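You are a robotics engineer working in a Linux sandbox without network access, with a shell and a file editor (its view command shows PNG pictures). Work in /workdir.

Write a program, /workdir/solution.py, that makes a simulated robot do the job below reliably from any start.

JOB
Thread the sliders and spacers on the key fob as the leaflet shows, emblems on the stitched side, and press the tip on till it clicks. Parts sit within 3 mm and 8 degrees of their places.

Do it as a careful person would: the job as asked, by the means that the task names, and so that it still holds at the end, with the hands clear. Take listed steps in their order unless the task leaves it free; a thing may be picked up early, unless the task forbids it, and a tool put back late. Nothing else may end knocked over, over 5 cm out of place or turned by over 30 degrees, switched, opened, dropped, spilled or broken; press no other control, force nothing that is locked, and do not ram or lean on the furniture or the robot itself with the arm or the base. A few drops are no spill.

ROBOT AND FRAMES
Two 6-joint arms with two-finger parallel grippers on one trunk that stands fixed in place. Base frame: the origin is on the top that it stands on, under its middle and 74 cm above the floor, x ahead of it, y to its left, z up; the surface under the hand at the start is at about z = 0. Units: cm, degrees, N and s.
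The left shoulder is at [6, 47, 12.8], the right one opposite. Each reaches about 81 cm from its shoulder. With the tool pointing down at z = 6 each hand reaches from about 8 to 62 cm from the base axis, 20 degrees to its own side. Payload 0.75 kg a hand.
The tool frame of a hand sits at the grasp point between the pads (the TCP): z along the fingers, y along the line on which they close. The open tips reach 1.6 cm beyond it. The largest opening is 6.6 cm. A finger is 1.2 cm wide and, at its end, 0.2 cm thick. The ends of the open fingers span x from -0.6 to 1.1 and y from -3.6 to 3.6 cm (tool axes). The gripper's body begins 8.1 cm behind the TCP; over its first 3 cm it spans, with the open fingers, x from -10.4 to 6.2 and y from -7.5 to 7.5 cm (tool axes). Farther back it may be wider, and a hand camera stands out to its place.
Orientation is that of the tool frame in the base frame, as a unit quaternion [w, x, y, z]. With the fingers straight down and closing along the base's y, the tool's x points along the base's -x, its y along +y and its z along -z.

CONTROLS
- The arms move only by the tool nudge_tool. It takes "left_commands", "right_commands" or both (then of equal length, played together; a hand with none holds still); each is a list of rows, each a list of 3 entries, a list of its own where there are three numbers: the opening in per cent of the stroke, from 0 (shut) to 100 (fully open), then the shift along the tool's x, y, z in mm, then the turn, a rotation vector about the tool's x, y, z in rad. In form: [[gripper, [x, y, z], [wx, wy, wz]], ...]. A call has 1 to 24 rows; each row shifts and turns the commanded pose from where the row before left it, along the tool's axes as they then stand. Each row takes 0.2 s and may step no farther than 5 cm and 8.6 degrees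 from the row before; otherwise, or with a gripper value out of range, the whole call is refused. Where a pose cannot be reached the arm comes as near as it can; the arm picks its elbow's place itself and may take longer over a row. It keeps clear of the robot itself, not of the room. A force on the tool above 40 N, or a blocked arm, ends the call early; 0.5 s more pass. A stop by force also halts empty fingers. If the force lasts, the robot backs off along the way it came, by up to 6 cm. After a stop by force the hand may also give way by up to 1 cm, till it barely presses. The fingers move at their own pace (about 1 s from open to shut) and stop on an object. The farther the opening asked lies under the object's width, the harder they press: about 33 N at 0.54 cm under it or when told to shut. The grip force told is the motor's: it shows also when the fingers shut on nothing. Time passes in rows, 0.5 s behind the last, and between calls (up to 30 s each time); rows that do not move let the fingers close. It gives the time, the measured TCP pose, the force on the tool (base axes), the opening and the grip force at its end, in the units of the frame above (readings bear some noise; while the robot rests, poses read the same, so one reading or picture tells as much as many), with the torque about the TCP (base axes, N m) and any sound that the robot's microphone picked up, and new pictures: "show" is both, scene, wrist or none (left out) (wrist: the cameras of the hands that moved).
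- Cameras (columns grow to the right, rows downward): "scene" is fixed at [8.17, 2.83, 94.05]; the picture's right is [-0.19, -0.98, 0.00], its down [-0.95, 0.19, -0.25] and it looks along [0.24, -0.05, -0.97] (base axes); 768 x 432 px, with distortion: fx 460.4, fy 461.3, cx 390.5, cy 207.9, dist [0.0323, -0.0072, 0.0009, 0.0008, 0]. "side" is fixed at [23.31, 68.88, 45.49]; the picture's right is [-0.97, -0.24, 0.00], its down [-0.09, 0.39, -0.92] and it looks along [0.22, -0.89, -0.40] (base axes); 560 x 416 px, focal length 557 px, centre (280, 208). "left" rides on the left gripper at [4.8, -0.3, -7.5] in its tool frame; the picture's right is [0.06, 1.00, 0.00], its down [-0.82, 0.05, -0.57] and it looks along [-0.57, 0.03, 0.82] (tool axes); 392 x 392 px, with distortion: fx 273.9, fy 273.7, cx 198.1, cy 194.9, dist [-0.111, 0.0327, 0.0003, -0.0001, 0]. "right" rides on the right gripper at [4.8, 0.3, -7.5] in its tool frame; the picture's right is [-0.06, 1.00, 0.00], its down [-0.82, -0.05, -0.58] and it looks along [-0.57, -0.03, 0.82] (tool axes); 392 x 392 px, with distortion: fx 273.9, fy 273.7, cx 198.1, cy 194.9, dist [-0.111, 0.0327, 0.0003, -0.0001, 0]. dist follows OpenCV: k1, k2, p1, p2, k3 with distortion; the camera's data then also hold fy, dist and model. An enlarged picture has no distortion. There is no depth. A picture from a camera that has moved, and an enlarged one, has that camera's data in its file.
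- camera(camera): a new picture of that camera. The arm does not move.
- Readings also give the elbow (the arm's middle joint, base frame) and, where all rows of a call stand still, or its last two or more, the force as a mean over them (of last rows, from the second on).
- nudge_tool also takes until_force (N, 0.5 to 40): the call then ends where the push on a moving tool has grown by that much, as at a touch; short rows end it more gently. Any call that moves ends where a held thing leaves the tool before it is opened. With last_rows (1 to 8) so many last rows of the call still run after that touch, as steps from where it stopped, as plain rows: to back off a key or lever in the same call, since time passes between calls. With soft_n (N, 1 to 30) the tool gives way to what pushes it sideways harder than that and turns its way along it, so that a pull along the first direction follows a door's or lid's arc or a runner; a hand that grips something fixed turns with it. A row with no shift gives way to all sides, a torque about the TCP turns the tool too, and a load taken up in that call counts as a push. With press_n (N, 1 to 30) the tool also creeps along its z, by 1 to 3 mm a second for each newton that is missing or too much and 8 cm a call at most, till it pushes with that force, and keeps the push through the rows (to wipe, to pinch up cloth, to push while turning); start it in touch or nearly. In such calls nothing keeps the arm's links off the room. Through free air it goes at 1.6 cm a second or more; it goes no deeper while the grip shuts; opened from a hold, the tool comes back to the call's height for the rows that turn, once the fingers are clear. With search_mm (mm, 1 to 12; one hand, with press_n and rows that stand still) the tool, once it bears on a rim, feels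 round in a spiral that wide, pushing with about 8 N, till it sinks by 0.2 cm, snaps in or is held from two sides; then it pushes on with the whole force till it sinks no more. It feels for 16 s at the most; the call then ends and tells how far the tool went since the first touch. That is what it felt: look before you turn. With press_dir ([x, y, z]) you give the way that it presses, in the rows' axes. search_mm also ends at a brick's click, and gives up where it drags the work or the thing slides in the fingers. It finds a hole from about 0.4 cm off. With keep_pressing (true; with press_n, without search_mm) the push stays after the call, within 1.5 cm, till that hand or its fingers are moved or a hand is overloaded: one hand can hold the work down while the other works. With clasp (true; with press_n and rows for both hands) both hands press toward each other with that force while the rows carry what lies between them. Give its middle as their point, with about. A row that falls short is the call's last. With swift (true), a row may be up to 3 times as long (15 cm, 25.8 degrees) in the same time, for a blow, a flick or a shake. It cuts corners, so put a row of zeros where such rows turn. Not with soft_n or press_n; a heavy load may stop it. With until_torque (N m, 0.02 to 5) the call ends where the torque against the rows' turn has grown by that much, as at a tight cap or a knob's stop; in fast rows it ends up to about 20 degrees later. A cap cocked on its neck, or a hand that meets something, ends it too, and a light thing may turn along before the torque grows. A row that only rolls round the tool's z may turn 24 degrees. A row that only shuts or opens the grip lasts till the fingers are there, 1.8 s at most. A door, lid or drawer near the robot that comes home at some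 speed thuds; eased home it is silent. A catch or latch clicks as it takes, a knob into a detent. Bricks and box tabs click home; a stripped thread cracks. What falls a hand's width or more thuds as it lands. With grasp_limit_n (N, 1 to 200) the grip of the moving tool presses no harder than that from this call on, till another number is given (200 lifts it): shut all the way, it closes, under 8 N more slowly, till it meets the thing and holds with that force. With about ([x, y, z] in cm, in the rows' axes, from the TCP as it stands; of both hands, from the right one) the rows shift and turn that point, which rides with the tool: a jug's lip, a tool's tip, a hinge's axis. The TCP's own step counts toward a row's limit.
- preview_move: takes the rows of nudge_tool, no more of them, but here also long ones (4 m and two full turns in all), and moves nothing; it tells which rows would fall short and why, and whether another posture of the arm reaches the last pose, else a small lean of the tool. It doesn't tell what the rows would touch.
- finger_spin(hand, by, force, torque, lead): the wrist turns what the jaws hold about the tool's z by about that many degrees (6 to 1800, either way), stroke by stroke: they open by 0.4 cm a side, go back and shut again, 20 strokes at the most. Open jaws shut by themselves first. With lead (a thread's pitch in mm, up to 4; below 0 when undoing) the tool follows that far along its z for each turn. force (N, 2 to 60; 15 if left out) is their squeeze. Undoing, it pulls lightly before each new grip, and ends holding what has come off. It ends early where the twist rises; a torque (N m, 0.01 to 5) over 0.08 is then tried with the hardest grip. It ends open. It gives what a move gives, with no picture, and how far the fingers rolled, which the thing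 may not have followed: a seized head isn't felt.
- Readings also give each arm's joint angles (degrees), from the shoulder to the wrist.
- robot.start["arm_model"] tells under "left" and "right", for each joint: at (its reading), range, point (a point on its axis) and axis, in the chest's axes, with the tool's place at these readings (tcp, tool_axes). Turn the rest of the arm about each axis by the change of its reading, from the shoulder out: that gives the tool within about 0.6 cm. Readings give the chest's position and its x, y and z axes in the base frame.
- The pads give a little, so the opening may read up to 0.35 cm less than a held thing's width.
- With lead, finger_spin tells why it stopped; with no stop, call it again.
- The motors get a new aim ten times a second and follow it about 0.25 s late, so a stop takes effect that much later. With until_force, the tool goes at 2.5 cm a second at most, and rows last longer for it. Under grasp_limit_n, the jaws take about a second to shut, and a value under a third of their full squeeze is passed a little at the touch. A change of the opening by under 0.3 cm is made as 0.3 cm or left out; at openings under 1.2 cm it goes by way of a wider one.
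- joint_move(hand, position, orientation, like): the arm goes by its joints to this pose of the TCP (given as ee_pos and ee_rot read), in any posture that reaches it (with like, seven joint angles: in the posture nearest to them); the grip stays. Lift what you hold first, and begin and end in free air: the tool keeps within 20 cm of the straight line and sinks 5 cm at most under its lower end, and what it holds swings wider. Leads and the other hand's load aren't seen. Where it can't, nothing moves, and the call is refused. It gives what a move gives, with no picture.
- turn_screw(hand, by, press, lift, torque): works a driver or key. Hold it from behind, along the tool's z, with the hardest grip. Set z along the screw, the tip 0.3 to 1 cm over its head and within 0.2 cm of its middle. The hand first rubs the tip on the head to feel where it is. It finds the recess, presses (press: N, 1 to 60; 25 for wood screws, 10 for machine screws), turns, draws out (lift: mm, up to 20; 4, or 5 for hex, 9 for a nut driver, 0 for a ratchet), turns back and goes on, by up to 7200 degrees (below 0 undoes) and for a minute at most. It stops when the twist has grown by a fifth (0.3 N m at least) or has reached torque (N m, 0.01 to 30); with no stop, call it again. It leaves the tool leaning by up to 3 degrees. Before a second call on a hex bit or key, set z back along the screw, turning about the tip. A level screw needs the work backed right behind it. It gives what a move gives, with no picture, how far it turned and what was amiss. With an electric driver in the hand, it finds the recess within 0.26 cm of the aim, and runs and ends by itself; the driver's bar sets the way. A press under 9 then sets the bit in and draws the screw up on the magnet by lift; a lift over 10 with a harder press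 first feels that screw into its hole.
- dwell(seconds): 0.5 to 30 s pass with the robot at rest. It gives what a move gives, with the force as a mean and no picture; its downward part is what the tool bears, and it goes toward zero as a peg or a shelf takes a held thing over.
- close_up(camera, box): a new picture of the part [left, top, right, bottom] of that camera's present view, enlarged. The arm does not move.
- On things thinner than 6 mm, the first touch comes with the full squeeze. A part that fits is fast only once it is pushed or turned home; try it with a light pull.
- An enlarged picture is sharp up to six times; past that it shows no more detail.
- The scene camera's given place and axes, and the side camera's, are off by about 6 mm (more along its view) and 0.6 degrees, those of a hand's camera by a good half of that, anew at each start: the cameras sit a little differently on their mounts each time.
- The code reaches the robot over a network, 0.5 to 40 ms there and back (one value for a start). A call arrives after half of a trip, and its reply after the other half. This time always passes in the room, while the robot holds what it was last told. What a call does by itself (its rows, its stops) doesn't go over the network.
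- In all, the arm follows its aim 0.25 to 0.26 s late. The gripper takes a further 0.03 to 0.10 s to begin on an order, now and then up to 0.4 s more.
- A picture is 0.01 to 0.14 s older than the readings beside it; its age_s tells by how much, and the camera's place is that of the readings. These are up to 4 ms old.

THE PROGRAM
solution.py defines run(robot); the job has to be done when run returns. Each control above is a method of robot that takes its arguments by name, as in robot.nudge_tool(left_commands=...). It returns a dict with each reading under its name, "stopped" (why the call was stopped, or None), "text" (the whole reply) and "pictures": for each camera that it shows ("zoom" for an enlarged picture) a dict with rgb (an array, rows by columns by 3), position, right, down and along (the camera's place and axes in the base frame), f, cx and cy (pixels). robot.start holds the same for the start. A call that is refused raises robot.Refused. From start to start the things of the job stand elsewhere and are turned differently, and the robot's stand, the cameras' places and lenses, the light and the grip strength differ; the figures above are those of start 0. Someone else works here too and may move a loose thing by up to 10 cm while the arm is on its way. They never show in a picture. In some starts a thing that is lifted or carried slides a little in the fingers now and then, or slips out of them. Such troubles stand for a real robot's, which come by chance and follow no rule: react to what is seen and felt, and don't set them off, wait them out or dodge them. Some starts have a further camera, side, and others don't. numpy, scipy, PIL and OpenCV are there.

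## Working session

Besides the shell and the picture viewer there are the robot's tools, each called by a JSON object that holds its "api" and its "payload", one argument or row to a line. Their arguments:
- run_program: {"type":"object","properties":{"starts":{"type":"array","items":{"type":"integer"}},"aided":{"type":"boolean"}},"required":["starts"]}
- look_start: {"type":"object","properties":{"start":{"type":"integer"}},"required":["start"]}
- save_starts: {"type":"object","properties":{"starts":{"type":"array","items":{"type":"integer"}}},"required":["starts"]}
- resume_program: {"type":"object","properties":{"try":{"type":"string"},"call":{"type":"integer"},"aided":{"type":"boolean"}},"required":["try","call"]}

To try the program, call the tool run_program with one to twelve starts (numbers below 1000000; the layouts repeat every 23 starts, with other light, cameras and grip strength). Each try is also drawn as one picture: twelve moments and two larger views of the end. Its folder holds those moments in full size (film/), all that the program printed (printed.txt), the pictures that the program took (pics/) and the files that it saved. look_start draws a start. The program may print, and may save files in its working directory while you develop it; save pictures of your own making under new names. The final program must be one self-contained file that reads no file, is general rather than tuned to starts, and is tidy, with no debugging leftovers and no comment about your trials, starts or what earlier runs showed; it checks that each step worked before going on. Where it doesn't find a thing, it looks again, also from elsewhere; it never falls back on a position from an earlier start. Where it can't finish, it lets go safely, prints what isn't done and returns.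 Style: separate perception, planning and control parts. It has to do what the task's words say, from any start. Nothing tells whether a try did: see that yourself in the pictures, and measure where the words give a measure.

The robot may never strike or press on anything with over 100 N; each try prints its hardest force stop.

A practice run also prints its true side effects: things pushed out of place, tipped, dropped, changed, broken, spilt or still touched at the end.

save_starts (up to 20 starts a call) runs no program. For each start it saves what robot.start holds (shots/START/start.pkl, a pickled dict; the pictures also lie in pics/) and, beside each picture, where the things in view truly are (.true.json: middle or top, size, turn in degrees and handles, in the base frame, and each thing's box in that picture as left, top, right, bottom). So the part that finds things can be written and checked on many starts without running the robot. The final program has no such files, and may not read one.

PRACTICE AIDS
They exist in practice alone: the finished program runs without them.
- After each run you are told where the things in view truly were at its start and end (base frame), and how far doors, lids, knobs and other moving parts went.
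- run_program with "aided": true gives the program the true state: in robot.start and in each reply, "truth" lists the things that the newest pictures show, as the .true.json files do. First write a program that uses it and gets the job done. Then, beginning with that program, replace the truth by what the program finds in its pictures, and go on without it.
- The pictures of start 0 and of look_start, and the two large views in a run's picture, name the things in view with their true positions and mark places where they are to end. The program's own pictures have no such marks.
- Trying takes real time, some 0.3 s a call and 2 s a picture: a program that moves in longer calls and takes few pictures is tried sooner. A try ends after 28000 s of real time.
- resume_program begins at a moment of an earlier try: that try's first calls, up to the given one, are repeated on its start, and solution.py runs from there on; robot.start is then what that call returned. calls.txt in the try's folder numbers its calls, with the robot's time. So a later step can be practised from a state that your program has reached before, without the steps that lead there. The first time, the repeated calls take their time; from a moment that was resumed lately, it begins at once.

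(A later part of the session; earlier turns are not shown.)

{"api": "run_program", "payload": {
  "starts": [304,306,308,310,316,318,320,322],
  "aided": true
}}

```text
start 304: the program ran to its end; ended at 1532 s after 1030 calls; force stops 0; side effects: none; picture: runs/023_start304/film.png
truly, at the start (base frame, cm): slider key fob middle [32.5, -7.0, 2.0], turned 90.0 degrees; blue slider middle [45.2, -23.7, 2.0], turned 17.0 degrees; brass spacer middle [51.2, 11.3, 0.4], turned -166.0 degrees; white slider middle [42.1, -19.0, 2.0], turned -68.0 degrees; brass spacer middle [50.6, 2.2, 0.6], turned 176.0 degrees; red slider middle [37.5, -26.4, 2.0], turned 165.0 degrees; brass spacer middle [34.6, 12.7, 2.0], turned 147.0 degrees; yellow slider middle [51.2, -11.6, 0.6], turned -44.0 degrees; brass spacer middle [41.5, -11.6, 2.0], turned -64.0 degrees; green slider middle [34.2, 18.6, 2.0], turned -93.0 degrees; silver strap tip middle [29.0, -25.5, 2.0], turned -90.0 degrees; key fob board middle [35.5, -8.5, 0.7], turned -90.0 degrees; key fob leaflet middle [66.9, -9.3, 13.3], turned -90.0 degrees; yellow duster middle [31.2, 45.9, 2.3], its own corners [[42.1, 48.5, 0.2], [32.7, 46.9, 0.1], [23.5, 36.8, 0.1], [33.2, 48.8, 6.2]], 20% lying open
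truly, at the end (base frame, cm): slider key fob middle [33.6, -7.8, 2.0], turned -73.0 degrees; blue slider middle [33.5, -6.1, 2.0], turned 91.0 degrees; brass spacer middle [33.5, -7.2, 2.0], turned 91.0 degrees; white slider middle [33.6, -8.3, 2.0], turned -90.0 degrees; brass spacer middle [33.6, -9.4, 2.0], turned 90.0 degrees; red slider middle [33.6, -10.5, 2.0], turned -90.0 degrees; brass spacer middle [33.6, -11.6, 2.0], turned -90.0 degrees; yellow slider middle [33.7, -12.7, 2.0], turned 90.0 degrees; brass spacer middle [33.7, -13.8, 2.0], turned -90.0 degrees; green slider middle [33.7, -14.9, 2.0], turned -90.0 degrees; silver strap tip middle [33.8, -16.7, 2.0], turned -122.0 degrees; yellow duster middle [31.2, 45.9, 2.3], its own corners [[42.1, 48.5, 0.2], [32.7, 46.9, 0.1], [23.5, 36.8, 0.1], [33.2, 48.8, 6.2]], 20% lying open; rolled hide middle [71.0, 51.5, 17.0], turned 130.0 degrees
[261] Looking again, as the brass spacer is not in the hand as it should be.
[643] Looking again, as the fob is no longer held.
[877] Looking again, as the brass spacer is not in the hand as it should be.
[1087] Looking again, as the brass spacer is not in the hand as it should be.
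[1531] Done: all parts are on the fob, and the tip has clicked.
[1531] threaded 10 sim 1531.1 cpu 489 real 3585 looks 183 calls 1030

start 306: the program ran to its end; ended at 1374 s after 905 calls; force stops 0; side effects: none; picture: runs/023_start306/film.png
truly, at the start (base frame, cm): slider key fob middle [30.8, 3.7, 2.0], turned 89.0 degrees; blue slider middle [42.8, 5.3, 2.0], turned -136.0 degrees; brass spacer middle [45.2, -1.2, 2.0], turned -61.0 degrees; white slider middle [37.8, -9.2, 2.0], turned 157.0 degrees; brass spacer middle [45.3, -16.6, 2.0], turned 123.0 degrees; red slider middle [42.4, -5.6, 2.0], turned 63.0 degrees; brass spacer middle [31.9, 17.5, 2.0], turned 94.0 degrees; yellow slider middle [36.2, 0.9, 2.0], turned -35.0 degrees; brass spacer middle [47.5, 5.3, 2.0], turned -176.0 degrees; green slider middle [34.9, 31.7, 2.0], turned -126.0 degrees; silver strap tip middle [27.0, -14.7, 2.0], turned -91.0 degrees; key fob board middle [33.8, 2.2, 0.7], turned -91.0 degrees; key fob leaflet middle [66.9, -0.9, 13.3], turned -90.0 degrees
truly, at the end (base frame, cm): slider key fob middle [31.3, 3.5, 2.0], turned -37.0 degrees; blue slider middle [31.2, 5.3, 2.0], turned -89.0 degrees; brass spacer middle [31.4, -2.4, 2.0], turned -89.0 degrees; white slider middle [31.3, 3.1, 2.0], turned -89.0 degrees; brass spacer middle [31.3, 2.0, 2.0], turned 91.0 degrees; red slider middle [31.3, 0.9, 2.0], turned 91.0 degrees; brass spacer middle [31.2, 4.2, 2.0], turned 91.0 degrees; yellow slider middle [31.4, -1.3, 2.0], turned -89.0 degrees; brass spacer middle [31.4, -0.2, 2.0], turned 91.0 degrees; green slider middle [31.4, -3.5, 2.0], turned 91.0 degrees; silver strap tip middle [31.5, -5.4, 2.0], turned -114.0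 degrees; yellow duster middle [31.2, 55.9, 2.3], its own corners [[42.1, 58.5, 0.2], [32.7, 56.9, 0.1], [23.5, 46.8, 0.1], [33.2, 58.8, 6.2]], 20% lying open
[149] Looking again, as the yellow slider is not where it was.
[454] Looking again, as the blue slider does not go on the strap.
[572] Looking again, as the blue slider is not in the hand as it should be.
[769] Looking again, as the fob is no longer held.
[940] Looking again, as the red slider is not in the hand as it should be.
[1103] Looking again, as the yellow slider is not in the hand as it should be.
[1374] Done: all parts are on the fob, and the tip has clicked.
[1374] threaded 10 sim 1373.8 cpu 441 real 3210 looks 156 calls 905

start 308: the program ran to its end; ended at 1282 s after 927 calls; force stops 0; side effects: none; picture: runs/023_start308/film.png
truly, at the start (base frame, cm): slider key fob middle [32.6, 6.8, 2.0], turned 91.0 degrees; blue slider middle [47.1, 1.5, 2.0], turned 163.0 degrees; brass spacer middle [45.0, 12.6, 2.0], turned 67.0 degrees; white slider middle [36.9, 0.1, 2.0], turned 74.0 degrees; brass spacer middle [50.8, 16.0, 0.4], turned -82.0 degrees; red slider middle [43.0, -15.1, 2.0], turned 21.0 degrees; brass spacer middle [32.9, 32.1, 2.0], turned 104.0 degrees; yellow slider middle [43.4, -1.2, 2.0], turned 111.0 degrees; brass spacer middle [42.6, -10.7, 2.0], turned -141.0 degrees; green slider middle [25.2, 30.5, 2.0], turned 46.0 degrees; silver strap tip middle [29.5, -11.9, 2.0], turned -89.0 degrees; key fob board middle [35.6, 5.3, 0.7], turned -89.0 degrees; key fob leaflet middle [63.6, 4.1, 13.3], turned -89.0 degrees; yellow duster middle [31.2, 60.9, 2.3], its own corners [[42.1, 63.5, 0.2], [32.7, 61.8, 0.1], [23.5, 51.8, 0.1], [33.3, 63.8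, 6.2]], 20% lying open
truly, at the end (base frame, cm): slider key fob middle [33.0, 6.6, 2.0], turned -124.0 degrees; blue slider middle [33.0, 8.4, 2.0], turned -89.0 degrees; brass spacer middle [33.0, 5.1, 2.0], turned 91.0 degrees; white slider middle [33.0, 6.2, 2.0], turned 91.0 degrees; brass spacer middle [33.1, 2.9, 2.0], turned -89.0 degrees; red slider middle [33.0, 4.0, 2.0], turned 91.0 degrees; brass spacer middle [33.1, 0.6, 2.0], turned 91.0 degrees; yellow slider middle [33.1, 1.7, 2.0], turned 91.0 degrees; brass spacer middle [33.0, 7.3, 2.0], turned -89.0 degrees; green slider middle [33.1, -0.5, 2.0], turned 91.0 degrees; silver strap tip middle [33.1, -2.3, 2.0], turned -87.0 degrees; yellow duster middle [31.2, 60.9, 2.3], its own corners [[42.1, 63.5, 0.2], [32.7, 61.8, 0.1], [23.5, 51.8, 0.1], [33.3, 63.8, 6.2]], 20% lying open
[434] Looking again, as the brass spacer is not in the hand as it should be.
[642] Looking again, as the fob is no longer held.
[841] Looking again, as the brass spacer is not in the hand as it should be.
[1017] Looking again, as the brass spacer is not in the hand as it should be.
[1281] Done: all parts are on the fob, and the tip has clicked.
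[1281] threaded 10 sim 1281.4 cpu 380 real 2940 looks 159 calls 927

start 310: the program ran to its end; ended at 1197 s after 826 calls; force stops 0; side effects: none; picture: runs/023_start310/film.png
truly, at the start (base frame, cm): slider key fob middle [32.5, -2.0, 2.0], turned 90.0 degrees; blue slider middle [37.9, -10.7, 2.0], turned -153.0 degrees; brass spacer middle [41.7, 5.1, 2.0], turned -107.0 degrees; white slider middle [51.3, -8.3, 0.6], turned 57.0 degrees; brass spacer middle [40.0, -0.1, 2.0], turned -148.0 degrees; red slider middle [51.4, 2.1, 0.6], turned 29.0 degrees; brass spacer middle [34.3, 22.6, 2.0], turned 97.0 degrees; yellow slider middle [39.5, 9.4, 2.0], turned 178.0 degrees; brass spacer middle [45.7, -17.3, 2.0], turned 71.0 degrees; green slider middle [25.3, 13.6, 2.0], turned 116.0 degrees; silver strap tip middle [29.0, -20.5, 2.0], turned -90.0 degrees; key fob board middle [35.5, -3.5, 0.7], turned -90.0 degrees; key fob leaflet middle [65.6, 7.6, 13.3], turned -84.0 degrees
truly, at the end (base frame, cm): slider key fob middle [33.0, -2.5, 2.0], turned -11.0 degrees; blue slider middle [32.9, -0.7, 2.0], turned -89.0 degrees; brass spacer middle [33.1, -8.4, 2.0], turned -89.0 degrees; white slider middle [33.0, -2.9, 2.0], turned 91.0 degrees; brass spacer middle [33.1, -6.2, 2.0], turned -89.0 degrees; red slider middle [33.0, -5.1, 2.0], turned -89.0 degrees; brass spacer middle [33.0, -1.8, 2.0], turned -89.0 degrees; yellow slider middle [33.1, -7.3, 2.0], turned 91.0 degrees; brass spacer middle [33.0, -4.0, 2.0], turned 91.0 degrees; green slider middle [33.2, -9.5, 2.0], turned 91.0 degrees; silver strap tip middle [33.2, -11.4, 2.0], turned -97.0 degrees; yellow duster middle [31.2, 50.9, 2.3], its own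 corners [[42.1, 53.5, 0.2], [32.7, 51.9, 0.1], [23.5, 41.8, 0.1], [33.2, 53.8, 6.2]], 20% lying open
[388] Looking again, as the brass spacer is not where it was.
[490] Looking again, as the brass spacer is not in the hand as it should be.
[645] Looking again, as the fob is no longer held.
[808] Looking again, as the brass spacer is not in the hand as it should be.
[966] Looking again, as the brass spacer is not in the hand as it should be.
[1197] Done: all parts are on the fob, and the tip has clicked.
[1197] threaded 10 sim 1196.6 cpu 364 real 2809 looks 137 calls 826

start 316: the program ran to its end; ended at 1493 s after 959 calls; force stops 0; side effects: none; picture: runs/023_start316/film.png
truly, at the start (base frame, cm): slider key fob middle [31.5, 3.3, 2.0], turned 89.0 degrees; blue slider middle [37.0, -6.8, 2.0], turned -76.0 degrees; brass spacer middle [51.4, 7.8, 0.6], turned 1.0 degrees; white slider middle [38.3, 13.8, 2.0], turned -114.0 degrees; brass spacer middle [47.6, 13.3, 2.0], turned 73.0 degrees; red slider middle [42.0, -0.8, 2.0], turned -168.0 degrees; brass spacer middle [34.2, 19.1, 2.0], turned -113.0 degrees; yellow slider middle [49.3, -2.9, 0.6], turned 9.0 degrees; brass spacer middle [36.0, 10.2, 2.0], turned -160.0 degrees; green slider middle [34.2, 24.1, 2.0], turned 154.0 degrees; silver strap tip middle [27.6, -15.1, 2.0], turned -91.0 degrees; key fob board middle [34.4, 1.8, 0.7], turned -91.0 degrees; key fob leaflet middle [65.7, -8.4, 13.3], turned -85.0 degrees
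truly, at the end (base frame, cm): slider key fob middle [31.6, 6.5, 2.0], turned -130.0 degrees; blue slider middle [31.6, 8.3, 2.0], turned -91.0 degrees; brass spacer middle [31.6, 5.0, 2.0], turned -91.0 degrees; white slider middle [31.6, 6.1, 2.0], turned -91.0 degrees; brass spacer middle [31.6, 7.2, 2.0], turned 89.0 degrees; red slider middle [31.6, 3.9, 2.0], turned -91.0 degrees; brass spacer middle [31.6, 2.8, 2.0], turned -91.0 degrees; yellow slider middle [31.6, 1.7, 2.0], turned 89.0 degrees; brass spacer middle [31.5, 0.6, 2.0], turned 89.0 degrees; green slider middle [31.5, -0.5, 2.0], turned -91.0 degrees; silver strap tip middle [31.5, -2.4, 2.0], turned -53.0 degrees; yellow duster middle [31.2, 55.9, 2.3], its own corners [[42.1, 58.5, 0.2], [32.7, 56.8, 0.1], [23.5, 46.8, 0.1], [33.3, 58.8, 6.2]], 20% lying open
[314] Looking again, as the fob is not where it was.
[647] Looking again, as the blue slider is not in the hand as it should be.
[872] Looking again, as the fob is no longer held.
[1041] Looking again, as the red slider is not in the hand as it should be.
[1213] Looking again, as the yellow slider is not in the hand as it should be.
[1492] Done: all parts are on the fob, and the tip has clicked.
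[1492] threaded 10 sim 1492.5 cpu 370 real 3159 looks 163 calls 959

start 318: the program ran to its end; ended at 1185 s after 760 calls; force stops 0; side effects: none; picture: runs/023_start318/film.png
truly, at the start (base frame, cm): slider key fob middle [31.7, 11.3, 2.0], turned 90.0 degrees; blue slider middle [51.5, -0.6, 0.6], turned 160.0 degrees; brass spacer middle [47.2, 16.5, 2.0], turned -20.0 degrees; white slider middle [49.9, 27.6, 1.2], turned -92.0 degrees; brass spacer middle [41.6, -10.8, 2.0], turned 75.0 degrees; red slider middle [41.6, -3.4, 2.0], turned -30.0 degrees; brass spacer middle [28.3, 31.6, 2.0], turned -134.0 degrees; yellow slider middle [36.9, -6.3, 2.0], turned 144.0 degrees; brass spacer middle [46.4, 12.5, 2.0], turned 6.0 degrees; green slider middle [33.9, 35.3, 2.0], turned -121.0 degrees; silver strap tip middle [28.3, -7.2, 2.0], turned -90.0 degrees; key fob board middle [34.7, 9.9, 0.7], turned -90.0 degrees; key fob leaflet middle [65.7, 5.1, 13.3], turned -85.0 degrees; yellow duster middle [31.2, 60.9, 2.3], its own corners [[42.1, 63.5, 0.2], [32.7, 61.9, 0.1], [23.5, 51.8, 0.1], [33.2, 63.8, 6.2]], 20% lying open
truly, at the end (base frame, cm): slider key fob middle [32.0, 10.6, 2.0], turned -45.0 degrees; blue slider middle [31.9, 12.5, 2.0], turned 92.0 degrees; brass spacer middle [32.0, 9.2, 2.0], turned -88.0 degrees; white slider middle [32.0, 10.3, 2.0], turned -88.0 degrees; brass spacer middle [31.9, 11.4, 2.0], turned 92.0 degrees; red slider middle [32.1, 8.1, 2.0], turned 92.0 degrees; brass spacer middle [32.2, 4.8, 2.0], turned -88.0 degrees; yellow slider middle [32.1, 5.9, 2.0], turned -88.0 degrees; brass spacer middle [32.1, 7.0, 2.0], turned -88.0 degrees; green slider middle [32.2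, 3.7, 2.0], turned -88.0 degrees; silver strap tip middle [32.3, 1.8, 2.0], turned -90.0 degrees; yellow duster middle [31.2, 60.9, 2.3], its own corners [[42.1, 63.5, 0.2], [32.7, 61.9, 0.1], [23.5, 51.8, 0.1], [33.2, 63.8, 6.2]], 20% lying open; key fob board middle [34.7, 9.9, 0.7], turned -90.0 degrees
[372] Looking again, as the brass spacer is not in the hand as it should be.
[567] Looking again, as the fob is no longer held.
[743] Looking again, as the brass spacer is not in the hand as it should be.
[934] Looking again, as the brass spacer is not in the hand as it should be.
[1184] Done: all parts are on the fob, and the tip has clicked.
[1184] threaded 10 sim 1184.0 cpu 352 real 2686 looks 130 calls 760

start 320: the program ran to its end; ended at 1314 s after 899 calls; force stops 0; side effects: none; picture: runs/023_start320/film.png
truly, at the start (base frame, cm): slider key fob middle [30.7, 11.6, 2.0], turned 84.0 degrees; blue slider middle [39.6, 21.2, 2.0], turned -140.0 degrees; brass spacer middle [43.8, 1.1, 2.0], turned 90.0 degrees; white slider middle [42.0, 6.7, 2.0], turned -120.0 degrees; brass spacer middle [42.5, -7.7, 2.0], turned 10.0 degrees; red slider middle [36.2, -2.4, 2.0], turned -11.0 degrees; brass spacer middle [33.7, 28.7, 2.0], turned -63.0 degrees; yellow slider middle [43.9, 14.8, 2.0], turned -146.0 degrees; brass spacer middle [46.5, 4.4, 2.0], turned 176.0 degrees; green slider middle [25.6, 26.9, 2.0], turned 161.0 degrees; silver strap tip middle [25.3, -6.5, 2.0], turned -96.0 degrees; key fob board middle [33.6, 9.8, 0.7], turned -96.0 degrees; key fob leaflet middle [65.8, 6.1, 13.3], turned -94.0 degrees
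truly, at the end (base frame, cm): slider key fob middle [31.3, 10.9, 2.0], turned -127.0 degrees; blue slider middle [31.5, 12.7, 2.0], turned -95.0 degrees; brass spacer middle [31.4, 11.6, 2.0], turned 85.0 degrees; white slider middle [31.3, 10.5, 2.0], turned -95.0 degrees; brass spacer middle [31.2, 9.4, 2.0], turned 85.0 degrees; red slider middle [31.1, 8.3, 2.0], turned 85.0 degrees; brass spacer middle [30.9, 5.0, 2.0], turned -95.0 degrees; yellow slider middle [31.0, 6.1, 2.0], turned -95.0 degrees; brass spacer middle [31.0, 7.2, 2.0], turned 85.0 degrees; green slider middle [30.8, 3.9, 2.0], turned 86.0 degrees; silver strap tip middle [30.7, 2.1, 2.0], turned -37.0 degrees; yellow duster middle [31.2, 65.9, 2.3], its own corners [[42.1, 68.5, 0.2], [32.7, 66.9, 0.1], [23.5, 56.8, 0.1], [33.2, 68.8, 6.2]], 20% lying open; key fob board middle [33.6, 9.8, 0.7], turned -96.0 degrees
[336] Looking again, as the brass spacer is not in the hand as it should be.
[537] Looking again, as the fob is no longer held.
[706] Looking again, as a move ended early (stopped in row 12 (right hand): the arm was blocked; the commanded pose is now the measured one).
[763] Looking again, as a move ended early (stopped in row 5 (right hand): the arm was blocked (upper arm on something outside); the commanded pose is now the measured one).
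[811] Looking again, as a move ended early (stopped in row 6 (right hand): the arm was blocked; the commanded pose is now the measured one).
[904] Looking again, as the brass spacer is not in the hand as it should be.
[1092] Looking again, as the brass spacer is not in the hand as it should be.
[1314] Done: all parts are on the fob, and the tip has clicked.
[1314] threaded 10 sim 1313.8 cpu 432 real 3023 looks 150 calls 899

start 322: the program ran to its end; ended at 1217 s after 821 calls; force stops 1, the hardest at 40 N; side effects: none; picture: runs/023_start322/film.png
truly, at the start (base frame, cm): slider key fob middle [32.5, -7.0, 2.0], turned 90.0 degrees; blue slider middle [51.1, -18.7, 0.6], turned -86.0 degrees; brass spacer middle [46.8, -6.9, 2.0], turned 166.0 degrees; white slider middle [40.7, -9.3, 2.0], turned 59.0 degrees; brass spacer middle [50.9, -13.3, 0.4], turned -75.0 degrees; red slider middle [45.5, -11.4, 2.0], turned -171.0 degrees; brass spacer middle [28.2, 16.5, 2.0], turned 102.0 degrees; yellow slider middle [41.3, 8.4, 2.0], turned -55.0 degrees; brass spacer middle [40.9, 0.5, 2.0], turned 64.0 degrees; green slider middle [25.1, 8.9, 2.0], turned -66.0 degrees; silver strap tip middle [29.0, -25.5, 2.0], turned -90.0 degrees; key fob board middle [35.5, -8.5, 0.7], turned -90.0 degrees; key fob leaflet middle [64.8, -3.1, 13.3], turned -90.0 degrees; yellow duster middle [31.2, 45.9, 2.3], its own corners [[42.1, 48.5, 0.2], [32.7, 46.9, 0.1], [23.5, 36.8, 0.1], [33.2, 48.8, 6.2]], 20% lying open
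truly, at the end (base frame, cm): slider key fob middle [32.9, -9.1, 2.0], turned 90.0 degrees; blue slider middle [32.9, -9.2, 2.0], turned -89.0 degrees; brass spacer middle [37.1, -14.5, 2.0], turned 179.0 degrees; white slider middle [32.9, -11.7, 2.0], turned 91.0 degrees; brass spacer middle [32.6, -22.1, 2.0], turned -30.0 degrees; red slider middle [45.5, -11.4, 2.0], turned -171.0 degrees; brass spacer middle [24.6, -7.7, 2.0], turned 90.0 degrees; yellow slider middle [24.8, -12.1, 2.0], turned -61.0 degrees; brass spacer middle [32.9, -10.4, 2.0], turned 91.0 degrees; green slider middle [37.8, -20.3, 2.0], turned -90.0 degrees; silver strap tip middle [29.0, -25.5, 2.0], turned -90.0 degrees; yellow duster middle [31.2, 45.9, 2.3], its own corners [[42.1, 48.5, 0.2], [32.7, 46.9, 0.1], [23.5, 36.8, 0.1], [33.2, 48.8, 6.2]], 20% lying open
[95] Looking again, as the red slider is not where it was.
[454] Looking again, as the brass spacer is not in the hand as it should be.
[706] Looking again, as the fob is no longer held.
[933] Looking again, as a move ended early (stopped in row 2 (right hand): the force on the tool passed its limit at 40 N (the readings are from after the stop); the commanded pose is now the measured one).
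[1007] Looking again, as the fob was not grasped.
[1029] Looking again, as the right camera does not find the fob.
[1055] Looking again, as the right camera does not find the fob.
[1082] Looking again, as the right camera does not find the fob.
[1106] Looking again, as the right camera does not find the fob.
[1132] Looking again, as the right camera does not find the fob.
[1158] Looking again, as the right camera does not find the fob.
[1183] Looking again, as the right camera does not find the fob.
[1209] Looking again, as the right camera does not find the fob.
[1217] Not done: white slider, brass spacer, red slider, brass spacer, yellow slider, brass spacer, green slider, silver tip
[1217] threaded 2 sim 1217.1 cpu 448 real 2741 looks 130 calls 821
```

```bash
cd /workdir && ls && wc -l src/* && cat build.sh && cat dev/ev.sh && dev/ev.sh 023_start322 850 1060 | head -150
```

```text
boxfit.py
build.sh
dev
kin.py
pics
runs
shots
solution.py
src
start0
tools.py
v
   142 src/00_head.py
    68 src/10_edges.py
   228 src/11_things.py
    44 src/12_hand.py
   234 src/20_view.py
    67 src/21_survey.py
   304 src/22_parts.py
   134 src/23_tracking.py
   120 src/30_kinematics.py
   397 src/40_planning.py
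   266 src/50_control.py
   176 src/55_threading.py
   408 src/60_job.py
  2588 total
#!/bin/sh
cd /workdir
if [ "$1" = final ]; then cat src/[0-9]*.py > solution.py; else cat src/[0-9]*.py dev/tail.py | sed "s/^QUICK = 0/QUICK = ${1:-0}/" > solution.py; fi
python3 -c "import ast;ast.parse(open('/workdir/solution.py').read())"
#!/bin/sh
awk -F'[][ ]' -v a=$2 -v b=$3 '$2>=a && $2<=b' /workdir/runs/$1/events.txt | grep -v "${4:-settle\|ADV\|LOOK \|track}" | grep -v "\]    \(blue\|brass\|white\|red\|yellow\|green\|silver\) [a-z]* \[" | cut -c1-165
[875 L112 c586]   BACK OFF
[899 L115 c595]   BACK OFF
[923 L118 c604]   BACK OFF
[932 L119 c609] STOPPED stopped in row 2 (right hand): the force on the tool passed its limit at 40 N (the readings are from after the stop); the commanded pose is n
[932 L119 c609]   BACK OFF
[933 L119 c610] PRINT Looking again, as a move ended early (stopped in row 2 (right hand): the force on the tool passed its limit at 40 N (the readings are from afte
[933 L119 c610] SURVEY
[933 L119 c610] SET_DOWN right
[949 L119 c620] FREE_FOB
[954 L119 c623] SET_DOWN left
[971 L120 c648]    find fob 0.7
[971 L120 c648]    load 3 of 4 [3.5  2.7  1.25] share 0.7 slid 0.0
[971 L120 c648]   load 3 fob [ 33.3  -13.35   1.93] 90.0 board [36.19 -8.78  0.67]
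[971 L120 c648] HOLD_FOB
[988 L121 c651]    learn l moved hand [-0.02  0.15 -0.18] [-0.4 -0.3  0.2] thing [-0.07 -0.07 -0.04] [ 0.2  0.1 -0.3] err [ 0.22 -0.07 -0.55] [-0.2 -2.3 -3.3]
[996 L122 c654]    learn l moved hand [ 0.02 -0.06 -0.01] [-0.1 -0.  -0. ] thing [-0.    0.04 -0.01] [0.1 0.  0.1] err [ 0.22 -0.13 -0.5 ] [-0.4 -2.3 -3.4]
[1004 L122 c656]    close 2.2 0.0 16.2
[1007 L122 c658] PRINT Looking again, as the fob was not grasped.
[1007 L122 c658] SURVEY
[1013 L122 c676]    find fob 0.63
[1013 L122 c676]    load 2 of 4 [ 1.85 -2.75] share 0.69 slid 0.05
[1013 L122 c676]   load 2 fob [33.37 -6.87  1.94] -90.0 board [36.18 -8.78  0.68]
[1013 L122 c676] SEARCH_PARTS
[1013 L122 c676] CALIBRATE right
[1029 L123 c679] bench from above 0.75 [ 1.72 -1.23  0.02] [ 0.3  0.7 -0.2]
[1029 L123 c679] PRINT Looking again, as the right camera does not find the fob.
[1029 L123 c679] SURVEY
[1037 L123 c696]    find fob 0.69
[1037 L123 c696]    load 2 of 4 [ 1.75 -2.85] share 0.68 slid 0.1
[1037 L123 c696]   load 2 fob [33.37 -6.98  1.97] -90.2 board [36.19 -8.77  0.66]
[1037 L123 c696] SEARCH_PARTS
[1037 L123 c696] CALIBRATE right
[1055 L124 c699] bench from above 0.73 [ 1.73 -1.23  0.01] [ 0.3  0.8 -0.3]
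[1055 L124 c699] PRINT Looking again, as the right camera does not find the fob.
[1055 L124 c699] SURVEY
```

```bash
cd /workdir && cat src/00_head* src/10_edges* src/11_things* src/12_hand*
```

```text
"""Threads the sliders and spacers on the key fob and presses the tip on.

The left hand holds the fob up by its head while the right hand threads one part after the
other. Parts that lie out of reach or the wrong way up are first laid out on the board. All
poses come from edge models fitted to the pictures, and the same fits calibrate the arms.

Parts of this file: geometry, things, perception, kinematics, planning, control, the job.
Units are cm and radians. A pose is a 4 x 4 matrix.
"""

import itertools
from collections import Counter
from dataclasses import dataclass, field
from functools import cached_property

import cv2
import numpy as np
from numpy.lib.stride_tricks import sliding_window_view
from scipy.optimize import least_squares, linear_sum_assignment
from scipy.spatial import ConvexHull
from scipy.spatial.transform import Rotation

DEG = np.pi / 180
X, Y, Z = np.eye(3)
LEFT, RIGHT = "left", "right"


class Trouble(Exception):
    """A step did not work."""


# ======================================================================== geometry

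def unit(v):
    return v / np.maximum(np.linalg.norm(v, axis=-1, keepdims=True), 1e-12)


def rotation(vector):
    return cv2.Rodrigues(np.asarray(vector, float))[0]


def rotation_vector(matrix):
    return Rotation.from_matrix(matrix).as_rotvec()


def frame(turn=None, place=(0, 0, 0)):
    pose = np.eye(4)
    if turn is not None:
        pose[:3, :3] = turn
    pose[:3, 3] = place
    return pose


def shift(x=0.0, y=0.0, z=0.0):
    return frame(place=(x, y, z))


def spin(axis, angle):
    return frame(rotation(axis * angle))


def inverse(pose):
    return frame(pose[:3, :3].T, -pose[:3, :3].T @ pose[:3, 3])


def transform(pose, points):
    return np.asarray(points) @ pose[:3, :3].T + pose[:3, 3]


def nudged(pose, twist):
    """The pose shifted by twist[:3] and turned about its origin by twist[3:], in the outer axes."""
    return frame(rotation(twist[3:]) @ pose[:3, :3], pose[:3, 3] + twist[:3])


def twist_between(start, end):
    return np.r_[end[:3, 3] - start[:3, 3], rotation_vector(end[:3, :3] @ start[:3, :3].T)]


def lever(pivot, point):
    """The matrix that takes a twist about a pivot to the same motion as a twist about a point."""
    matrix = np.eye(6)
    matrix[:3, 3:] = np.cross(np.eye(3), point - pivot).T
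    return matrix


def covariance(doubt, pivot=0 * X, point=0 * X):
    """The covariance, at a point, of a twist about a pivot that has these standard deviations."""
    bearing = lever(pivot, point) * doubt
    return bearing @ bearing.T


def gap(one, other):
    """Distance and angle between two poses."""
    twist = twist_between(one, other)
    return np.linalg.norm(twist[:3]), np.linalg.norm(twist[3:])


def heading(direction):
    return np.arctan2(direction[1], direction[0])


def swing(start, end):
    """The smallest rotation that takes one direction to another."""
    axis = np.cross(start, end)
    return rotation(unit(axis) * np.arctan2(np.linalg.norm(axis), start @ end))


def box_corners(half, centre=(0, 0, 0)):
    return np.array(list(itertools.product((-1, 1), repeat=3))) * half + centre


@dataclass
class Solid:
    """A convex body, given by its corners and the planes of its faces."""
    corners: np.ndarray
    normals: np.ndarray
    offsets: np.ndarray

    @classmethod
    def around(cls, corners):
        planes = np.unique(ConvexHull(corners).equations.round(5), axis=0)
        return cls(np.asarray(corners, float), planes[:, :3], planes[:, 3])

    def at(self, pose):
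        normals = self.normals @ pose[:3, :3].T
        return Solid(transform(pose, self.corners), normals, self.offsets - normals @ pose[:3, 3])

    def grown(self, margin):
        return Solid(self.corners, self.normals, self.offsets - margin)

    def distance(self, points):
        """A lower bound of the distance of points from the body, negative inside it."""
        return (points @ self.normals.T + self.offsets).max(axis=-1)

    def hides(self, points, eye):
        """Whether the lines of sight from the eye to the points pass through the body."""
        start = self.normals @ eye + self.offsets
        approach = (eye - points) @ self.normals.T
        crossing = start / np.where(np.abs(approach) < 1e-9, 1e-9, approach)
        enter = np.where(approach > -1e-9, crossing, 0).max(axis=1)
        leave = np.where(approach > -1e-9, 1, crossing).min(axis=1)
        return np.maximum(enter, 0) < np.minimum(leave, 1)


# ======================================================================== things

@dataclass
class Edges:
    """Points along the edges of a model, with the two faces that meet at each."""
    points: np.ndarray
    tangents: np.ndarray
    faces: np.ndarray
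    bevels: np.ndarray
    weights: np.ndarray
    step: float
    inside: list = ()

    @classmethod
    def along(cls, lines, step, inside=()):
        """Samples lines of the form (start, end, one face, other face, bevel, weight)."""
        rows = []
        for start, end, one, other, bevel, weight in lines:
            length = np.linalg.norm(end - start)
            count = max(1, round(length / step))
            weight = weight * length / (count * step)
            for share in (np.arange(count) + 0.5) / count:
                point = start + share * (end - start)
                rows.append((point, (end - start) / length, (one, other), bevel, weight))
        return cls(*(np.array(column, float) for column in zip(*rows)), step, inside)


def section(x, width, height):
    return np.array([(x, y * width / 2, z * height / 2)
                     for y, z in ((-1, -1), (1, -1), (1, 1), (-1, 1))])


def corners_of(sections):
    return np.vstack([section(*cut) for cut in sections])


def drawn(corners, face, weight=1.0, bevel=0.0):
    """The lines of a figure that lies in a face."""
    corners = np.asarray(corners, float) - bevel * face
    return [(start, end, face, face, bevel, weight)
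            for start, end in zip(corners, np.roll(corners, -1, axis=0))]


def lofted(sections, bevel=0.0, ends=(True, True)):
    """The lines of a body with these sections along x, as (x, width, height)."""
    inward = np.zeros(len(sections))
    inward[[0, -1]] = bevel * ends[0], -bevel * ends[1]
    rings = [section(x + move, width - 2 * bevel, height - 2 * bevel)
             for (x, width, height), move in zip(sections, inward)]
    sides = [unit(np.cross(np.roll(ring, -1, axis=0) - ring, following - ring))
             for ring, following in zip(rings, rings[1:])]
    faces = [[-X] * 4, *sides, [X] * 4]
    lines = []
    for i, ring in enumerate(rings):
        last = i == len(rings) - 1
        for k in range(4):
            if (i > 0 or ends[0]) and (not last or ends[1]):
                lines.append((ring[k], ring[(k + 1) % 4], faces[i][k], faces[i + 1][k], bevel, 1.0))
            if not last:
                lines.append((ring[k], rings[i + 1][k], sides[i][k], sides[i][k - 1], bevel, 1.0))
    return lines


def star(points, outer, inner):
    angles = np.arange(2 * points) * np.pi / points
    return np.c_[np.cos(angles), np.sin(angles)] * np.tile((outer, inner), points)[:, None]


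def rectangle(length, width):
    return section(0, length, width)[:, 1:]


def moved(lines, pose):
    turn = pose[:3, :3]
    return [(transform(pose, start), transform(pose, end), turn @ one, turn @ other, bevel, weight)
            for start, end, one, other, bevel, weight in lines]


def raised(figure, height):
    return np.c_[figure, np.full(len(figure), height)]


@dataclass(eq=False)
class Shape:
    """A model: its lines, the corners of its body, how closely its edges are sampled, and the
    solids within it that hide some of them."""
    lines: list
    corners: np.ndarray = None
    step: float = 0.06
    inside: list = ()

    @cached_property
    def fine(self):
        return Edges.along(self.lines, self.step, self.inside)

    @cached_property
    def coarse(self):
        return Edges.along(self.lines, 3.5 * self.step, self.inside)

    @cached_property
    def solid(self):
        return Solid.around(self.corners)


WIDTH, HEIGHT = 2.3, 1.1
STRAP_LENGTH, HEAD_LENGTH, HEAD_WIDTH, FOB_LENGTH = 11.5, 2.6, 2.2, 17.8
BARE_END = 1.25
BOARD_SIZE = np.array([28.0, 60.0, 1.4])
BOARD_TOP = BOARD_SIZE[2]
STRAP_HEIGHT = BOARD_TOP + HEIGHT / 2


def mouth(x):
    return drawn(section(x, 1.86, 0.55), np.sign(x) * X, 0.9, 0.05)


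def tube(length):
    """Parts have their hole along x, their width along y and their emblem toward z."""
    body = lofted([(-length / 2, WIDTH, HEIGHT), (length / 2, WIDTH, HEIGHT)], 0.06)
    return Shape(body + mouth(-length / 2) + mouth(length / 2),
                 box_corners((length / 2, WIDTH / 2, HEIGHT / 2)))


def tip_shape():
    """The tip has its mouth toward x."""
    cap = [(-1.06, 1.52, 0.92), (-0.55, 2.33, 1.135), (0.01, 2.33, 1.135)]
    sleeve = [(0.01, 2.26, 1.085), (1.06, 2.26, 1.085)]
    return Shape(lofted(cap) + lofted(sleeve, 0.07, (False, True)) + mouth(1.06),
                 corners_of([*cap[:2], sleeve[1]]))


def leaflet_shape():
    """The leaflet stands on its origin and leans back toward x."""
    page = [(0, -21, 0), (0, 21, 0), (13.5, 21, 26.5), (13.5, -21, 26.5)]
    lines = drawn(page, unit(np.array([-26.5, 0, 13.5])))
    return Shape(lines[:2] + lines[3:], np.array(page + [(19.3, -21, 0), (19.3, 21, 0)]), 0.4)


SLIDER, SPACER, TIP = tube(1.4), tube(0.8), tip_shape()

# The fob has its origin at the end of the strap, x toward the head and the stitches toward z.
STRAP_SECTIONS = [(0, 1.5, 0.26), (0.41, 1.8, 0.5), (STRAP_LENGTH, 1.8, 0.5)]
HEAD_SECTIONS = [(x, HEAD_WIDTH, HEIGHT) for x in (STRAP_LENGTH, STRAP_LENGTH + HEAD_LENGTH)]
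STITCH_LINES = [(np.array([0.95, y, 0.27]), np.array([11.25, y, 0.27]), Z, Z, 0.0, 0.5)
                for y in (-0.64, -0.56, 0.56, 0.64)]
RING_LINES = [line for radius in (1.33, 1.57)
              for line in drawn(raised(star(12, radius, radius) + (16.08, 0), 0), Z, 0.3)]
NOSE_LINES = lofted([*STRAP_SECTIONS[:2], (0.6, 1.8, 0.5)], 0, (True, False))
STRAP = Shape(lofted(STRAP_SECTIONS, 0, (True, False)), corners_of(STRAP_SECTIONS))
HEAD = Shape(lofted(HEAD_SECTIONS, 0.06), corners_of(HEAD_SECTIONS))
STRETCH = Shape(lofted([(x, *STRAP_SECTIONS[1][1:]) for x in (-0.25, 0.25)], 0, (False, False)))
ENDS = Shape(NOSE_LINES + HEAD.lines + RING_LINES)
FOB = Shape(STRAP.lines + STITCH_LINES + HEAD.lines + RING_LINES,
            corners_of([(0, WIDTH, HEIGHT), HEAD_SECTIONS[1], (FOB_LENGTH, 3.3, HEIGHT)]),
            inside=[STRAP.solid.grown(-0.04), HEAD.solid.grown(-0.1)])
FOB_SURROUNDINGS = box_corners((10, 2.3, 0.8), 8.5 * X)
BOARD = Shape(lofted([(side * BOARD_SIZE[0] / 2, *BOARD_SIZE[1:]) for side in (-1, 1)]),
              box_corners(BOARD_SIZE / 2), 0.4)
LEAFLET = leaflet_shape()


@dataclass(eq=False)
class Kind:
    """A kind of part. Its hue is in degrees, and None for white and silver."""
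    name: str
    shape: Shape
    hue: float = None
    figure: np.ndarray = None

    @cached_property
    def emblem(self):
        return Shape(drawn(raised(self.figure, HEIGHT / 2 + 0.05), Z), step=0.04)

    @cached_property
    def model(self):
        if self.figure is None:
            return self.shape
        return Shape(self.shape.lines + self.emblem.lines, self.shape.corners)

    @cached_property
    def threaded(self):
        """The lines that neither the strap nor a neighbour on it hides from above."""
        return Shape([(start, end, *rest) for start, end, *rest in self.model.lines
                      if start[0] != end[0] or min(start[2], end[2]) > 0.35], step=0.1)

    @property
    def length(self):
        return np.ptp(self.shape.corners[:, 0])

    def alike(self, pose, wanted):
        """Of the poses in which the body looks as it does in this one, the nearest to another."""
        axes = (0 * X, X) if self.shape is TIP else (0 * X, X, Y, Z)
        return min((pose @ spin(axis, np.pi) for axis in axes), key=lambda p: gap(p, wanted)[1])


BLUE = Kind("blue slider", SLIDER, 220, star(6, 0.59, 0.31))
WHITE = Kind("white slider", SLIDER, None, rectangle(0.42, 1.6))
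RED = Kind("red slider", SLIDER, 355, star(4, 0.625, 0.21))
YELLOW = Kind("yellow slider", SLIDER, 48, star(10, 0.41, 0.41))
GREEN = Kind("green slider", SLIDER, 145, star(2, 0.46, 0.825))
BRASS = Kind("brass spacer", SPACER, 44)
SILVER = Kind("silver tip", TIP)
LEAFLET_ORDER = [BLUE, BRASS, WHITE, BRASS, RED, BRASS, YELLOW, BRASS, GREEN, SILVER]


@dataclass(eq=False)
class Part:
    """A part, the evidence that its emblem is toward z, and by how many cm its place is in doubt."""
    kind: Kind
    pose: np.ndarray
    evidence: float = 0.0
    doubt: float = 0.1

    @property
    def place(self):
        return self.pose[:3, 3]

    @property
    def solid(self):
        return self.kind.shape.solid.at(self.pose)

    def weigh(self, evidence):
        self.evidence += evidence
        if self.evidence < 0:
            self.pose, self.evidence = self.pose @ spin(X, np.pi), -self.evidence


@dataclass(frozen=True)
class Load:
    """The parts on the strap in their order, and how far from its end each of them begins."""
    kinds: tuple = ()
    starts: tuple = ()

    @property
    def parts(self):
        return [Part(kind, shift(start + kind.length / 2))
                for kind, start in zip(self.kinds, self.starts)]

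    @cached_property
    def fob(self):
        """The shape of the fob with this load."""
        if not self.kinds:
            return FOB
        lines = [line for part in self.parts for line in moved(part.kind.model.lines, part.pose)]
        stack = Solid.around(np.vstack([part.solid.corners for part in self.parts]))
        return Shape(FOB.lines + lines, FOB.corners, inside=[stack.grown(-0.1), *FOB.inside])

    def pushed(self, depth):
        """The load once something has come this far onto the strap."""
        starts = ()
        for kind, start in zip(self.kinds[::-1], self.starts[::-1]):
            starts = (max(start, depth), *starts)
            depth = starts[0] + kind.length
        return self if starts == self.starts else Load(self.kinds, starts)

    def added(self, kind, depth):
        """The load with one more part, whose mouth is this far onto the strap."""
        return Load((*self.kinds, kind), (*self.pushed(depth).starts, depth - kind.length))


@dataclass
class Bench:
    """What is known of the things on the table. The fob's pose is that in which it rests, and
    no parts can be on it but the so many that have been put on."""
    board: np.ndarray = None
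    leaflet: np.ndarray = None
    fob: np.ndarray = None
    loose: list = field(default_factory=list)
    load: Load = Load()
    put_on: int = 0

    @property
    def board_solid(self):
        return BOARD.solid.at(self.board)

    def beyond_board(self, points):
        """How far points lie outside of the board, seen from above; negative over it."""
        local = transform(inverse(self.board), points)
        return (np.abs(local[..., :2]) - BOARD_SIZE[:2] / 2).max(axis=-1)

    def nearest_rim(self, point):
        """A pose on the board's nearest top edge, with x pointing off the board and z up."""
        local = transform(inverse(self.board), point)
        axis = np.argmax(np.abs(local[:2]) - BOARD_SIZE[:2] / 2)
        outward = np.eye(3)[axis] * np.sign(local[axis])
        local[axis], local[2] = outward[axis] * BOARD_SIZE[axis] / 2, BOARD_TOP / 2
        return self.board @ frame(rotation(Z * heading(outward)), local)

    def shape(self):
        """The fob and the well known loose parts as one shape, in the fob's frame."""
        fob = self.load.fob
        lines = [line for part in self.loose if part.doubt < 0.2
                 for line in moved(part.kind.shape.lines, inverse(self.fob) @ part.pose)]
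        return Shape(fob.lines + lines, step=0.1, inside=fob.inside)


# The hand, in the tool frame. PAD is the middle of the line on which the finger ends bear, and
# SIGHT is the direction in which the hand's camera sees it.
STROKE = 6.6
PAD = np.array([0.285, 0.0, 1.6])
SIGHT = unit(PAD - (4.8, 0, -7.5))
DOWN = np.diag([-1.0, 1.0, -1.0])
BODY_BOXES = [((3.2, 7.5, 1.6), (0, 0, -9.3)), ((1.5, 2.0, 1.5), (4.8, 0, -8.6)),
              ((4.1, 2.3, 2.2), (-7, 0, -11.3)), ((3.5, 3.5, 6.0), (0, 0, -16.5))]
BODY_SOLIDS = [Solid.around(box_corners(*box)) for box in BODY_BOXES]
BODY_POINTS = np.vstack([
    np.array(list(itertools.product(*(np.linspace(-side, side, int(side / 2) + 2) for side in half))))
    + centre for half, centre in BODY_BOXES])
FOREARM_RADIUS = 4.0


def finger_points(side, backs):
    """Points on a shut finger, at these distances behind its end."""
    return np.array([(x, side * y, PAD[2] - back) for back in backs
                     for x in np.linspace(-0.22 - 0.33 * back, 0.79 + 0.3 * back, 3)
                     for y in (0.094 * back, 0.16 + 0.45 * back)])


FINGER_BACKS = (0, 0.3, 0.6, 0.9, 1.2, 1.6, 2.0, 2.6, 3.4, 4.5, 6.0)
FINGER_POINTS = np.vstack([finger_points(side, FINGER_BACKS) for side in (-1, 1)])
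FINGER_TRAVEL = np.repeat([-Y / 2, Y / 2], len(FINGER_POINTS) // 2, axis=0)
FINGER_SOLIDS = {side: Solid.around(finger_points(side, (0, 6))) for side in (-1, 1)}


def finger_solids(pose, opening):
    return [solid.at(pose @ shift(y=side * opening / 2)) for side, solid in FINGER_SOLIDS.items()]


def finger_shape(opening):
    """The edges of the fingers that stand out against the table in the hand's own camera."""
    face, lines = unit(X - Z), []
    for side in (-1, 1):
        near, far, outer, far_back, outer_back = np.array([
            (0.79, -0.01, 1.6), (-0.22, -0.01, 1.6), (0.79, 0.14, 1.6),
            (-1.37, 0.32, -1.9), (1.11, 1.275, -0.4)]) * (1, side, 1) + side * opening / 2 * Y
        lines += [(start, end, face, face, 0.0, 1.0) for start, end in
                  ((near, far), (near, outer), (far, far_back), (outer, outer_back))]
    return Shape(lines)
```

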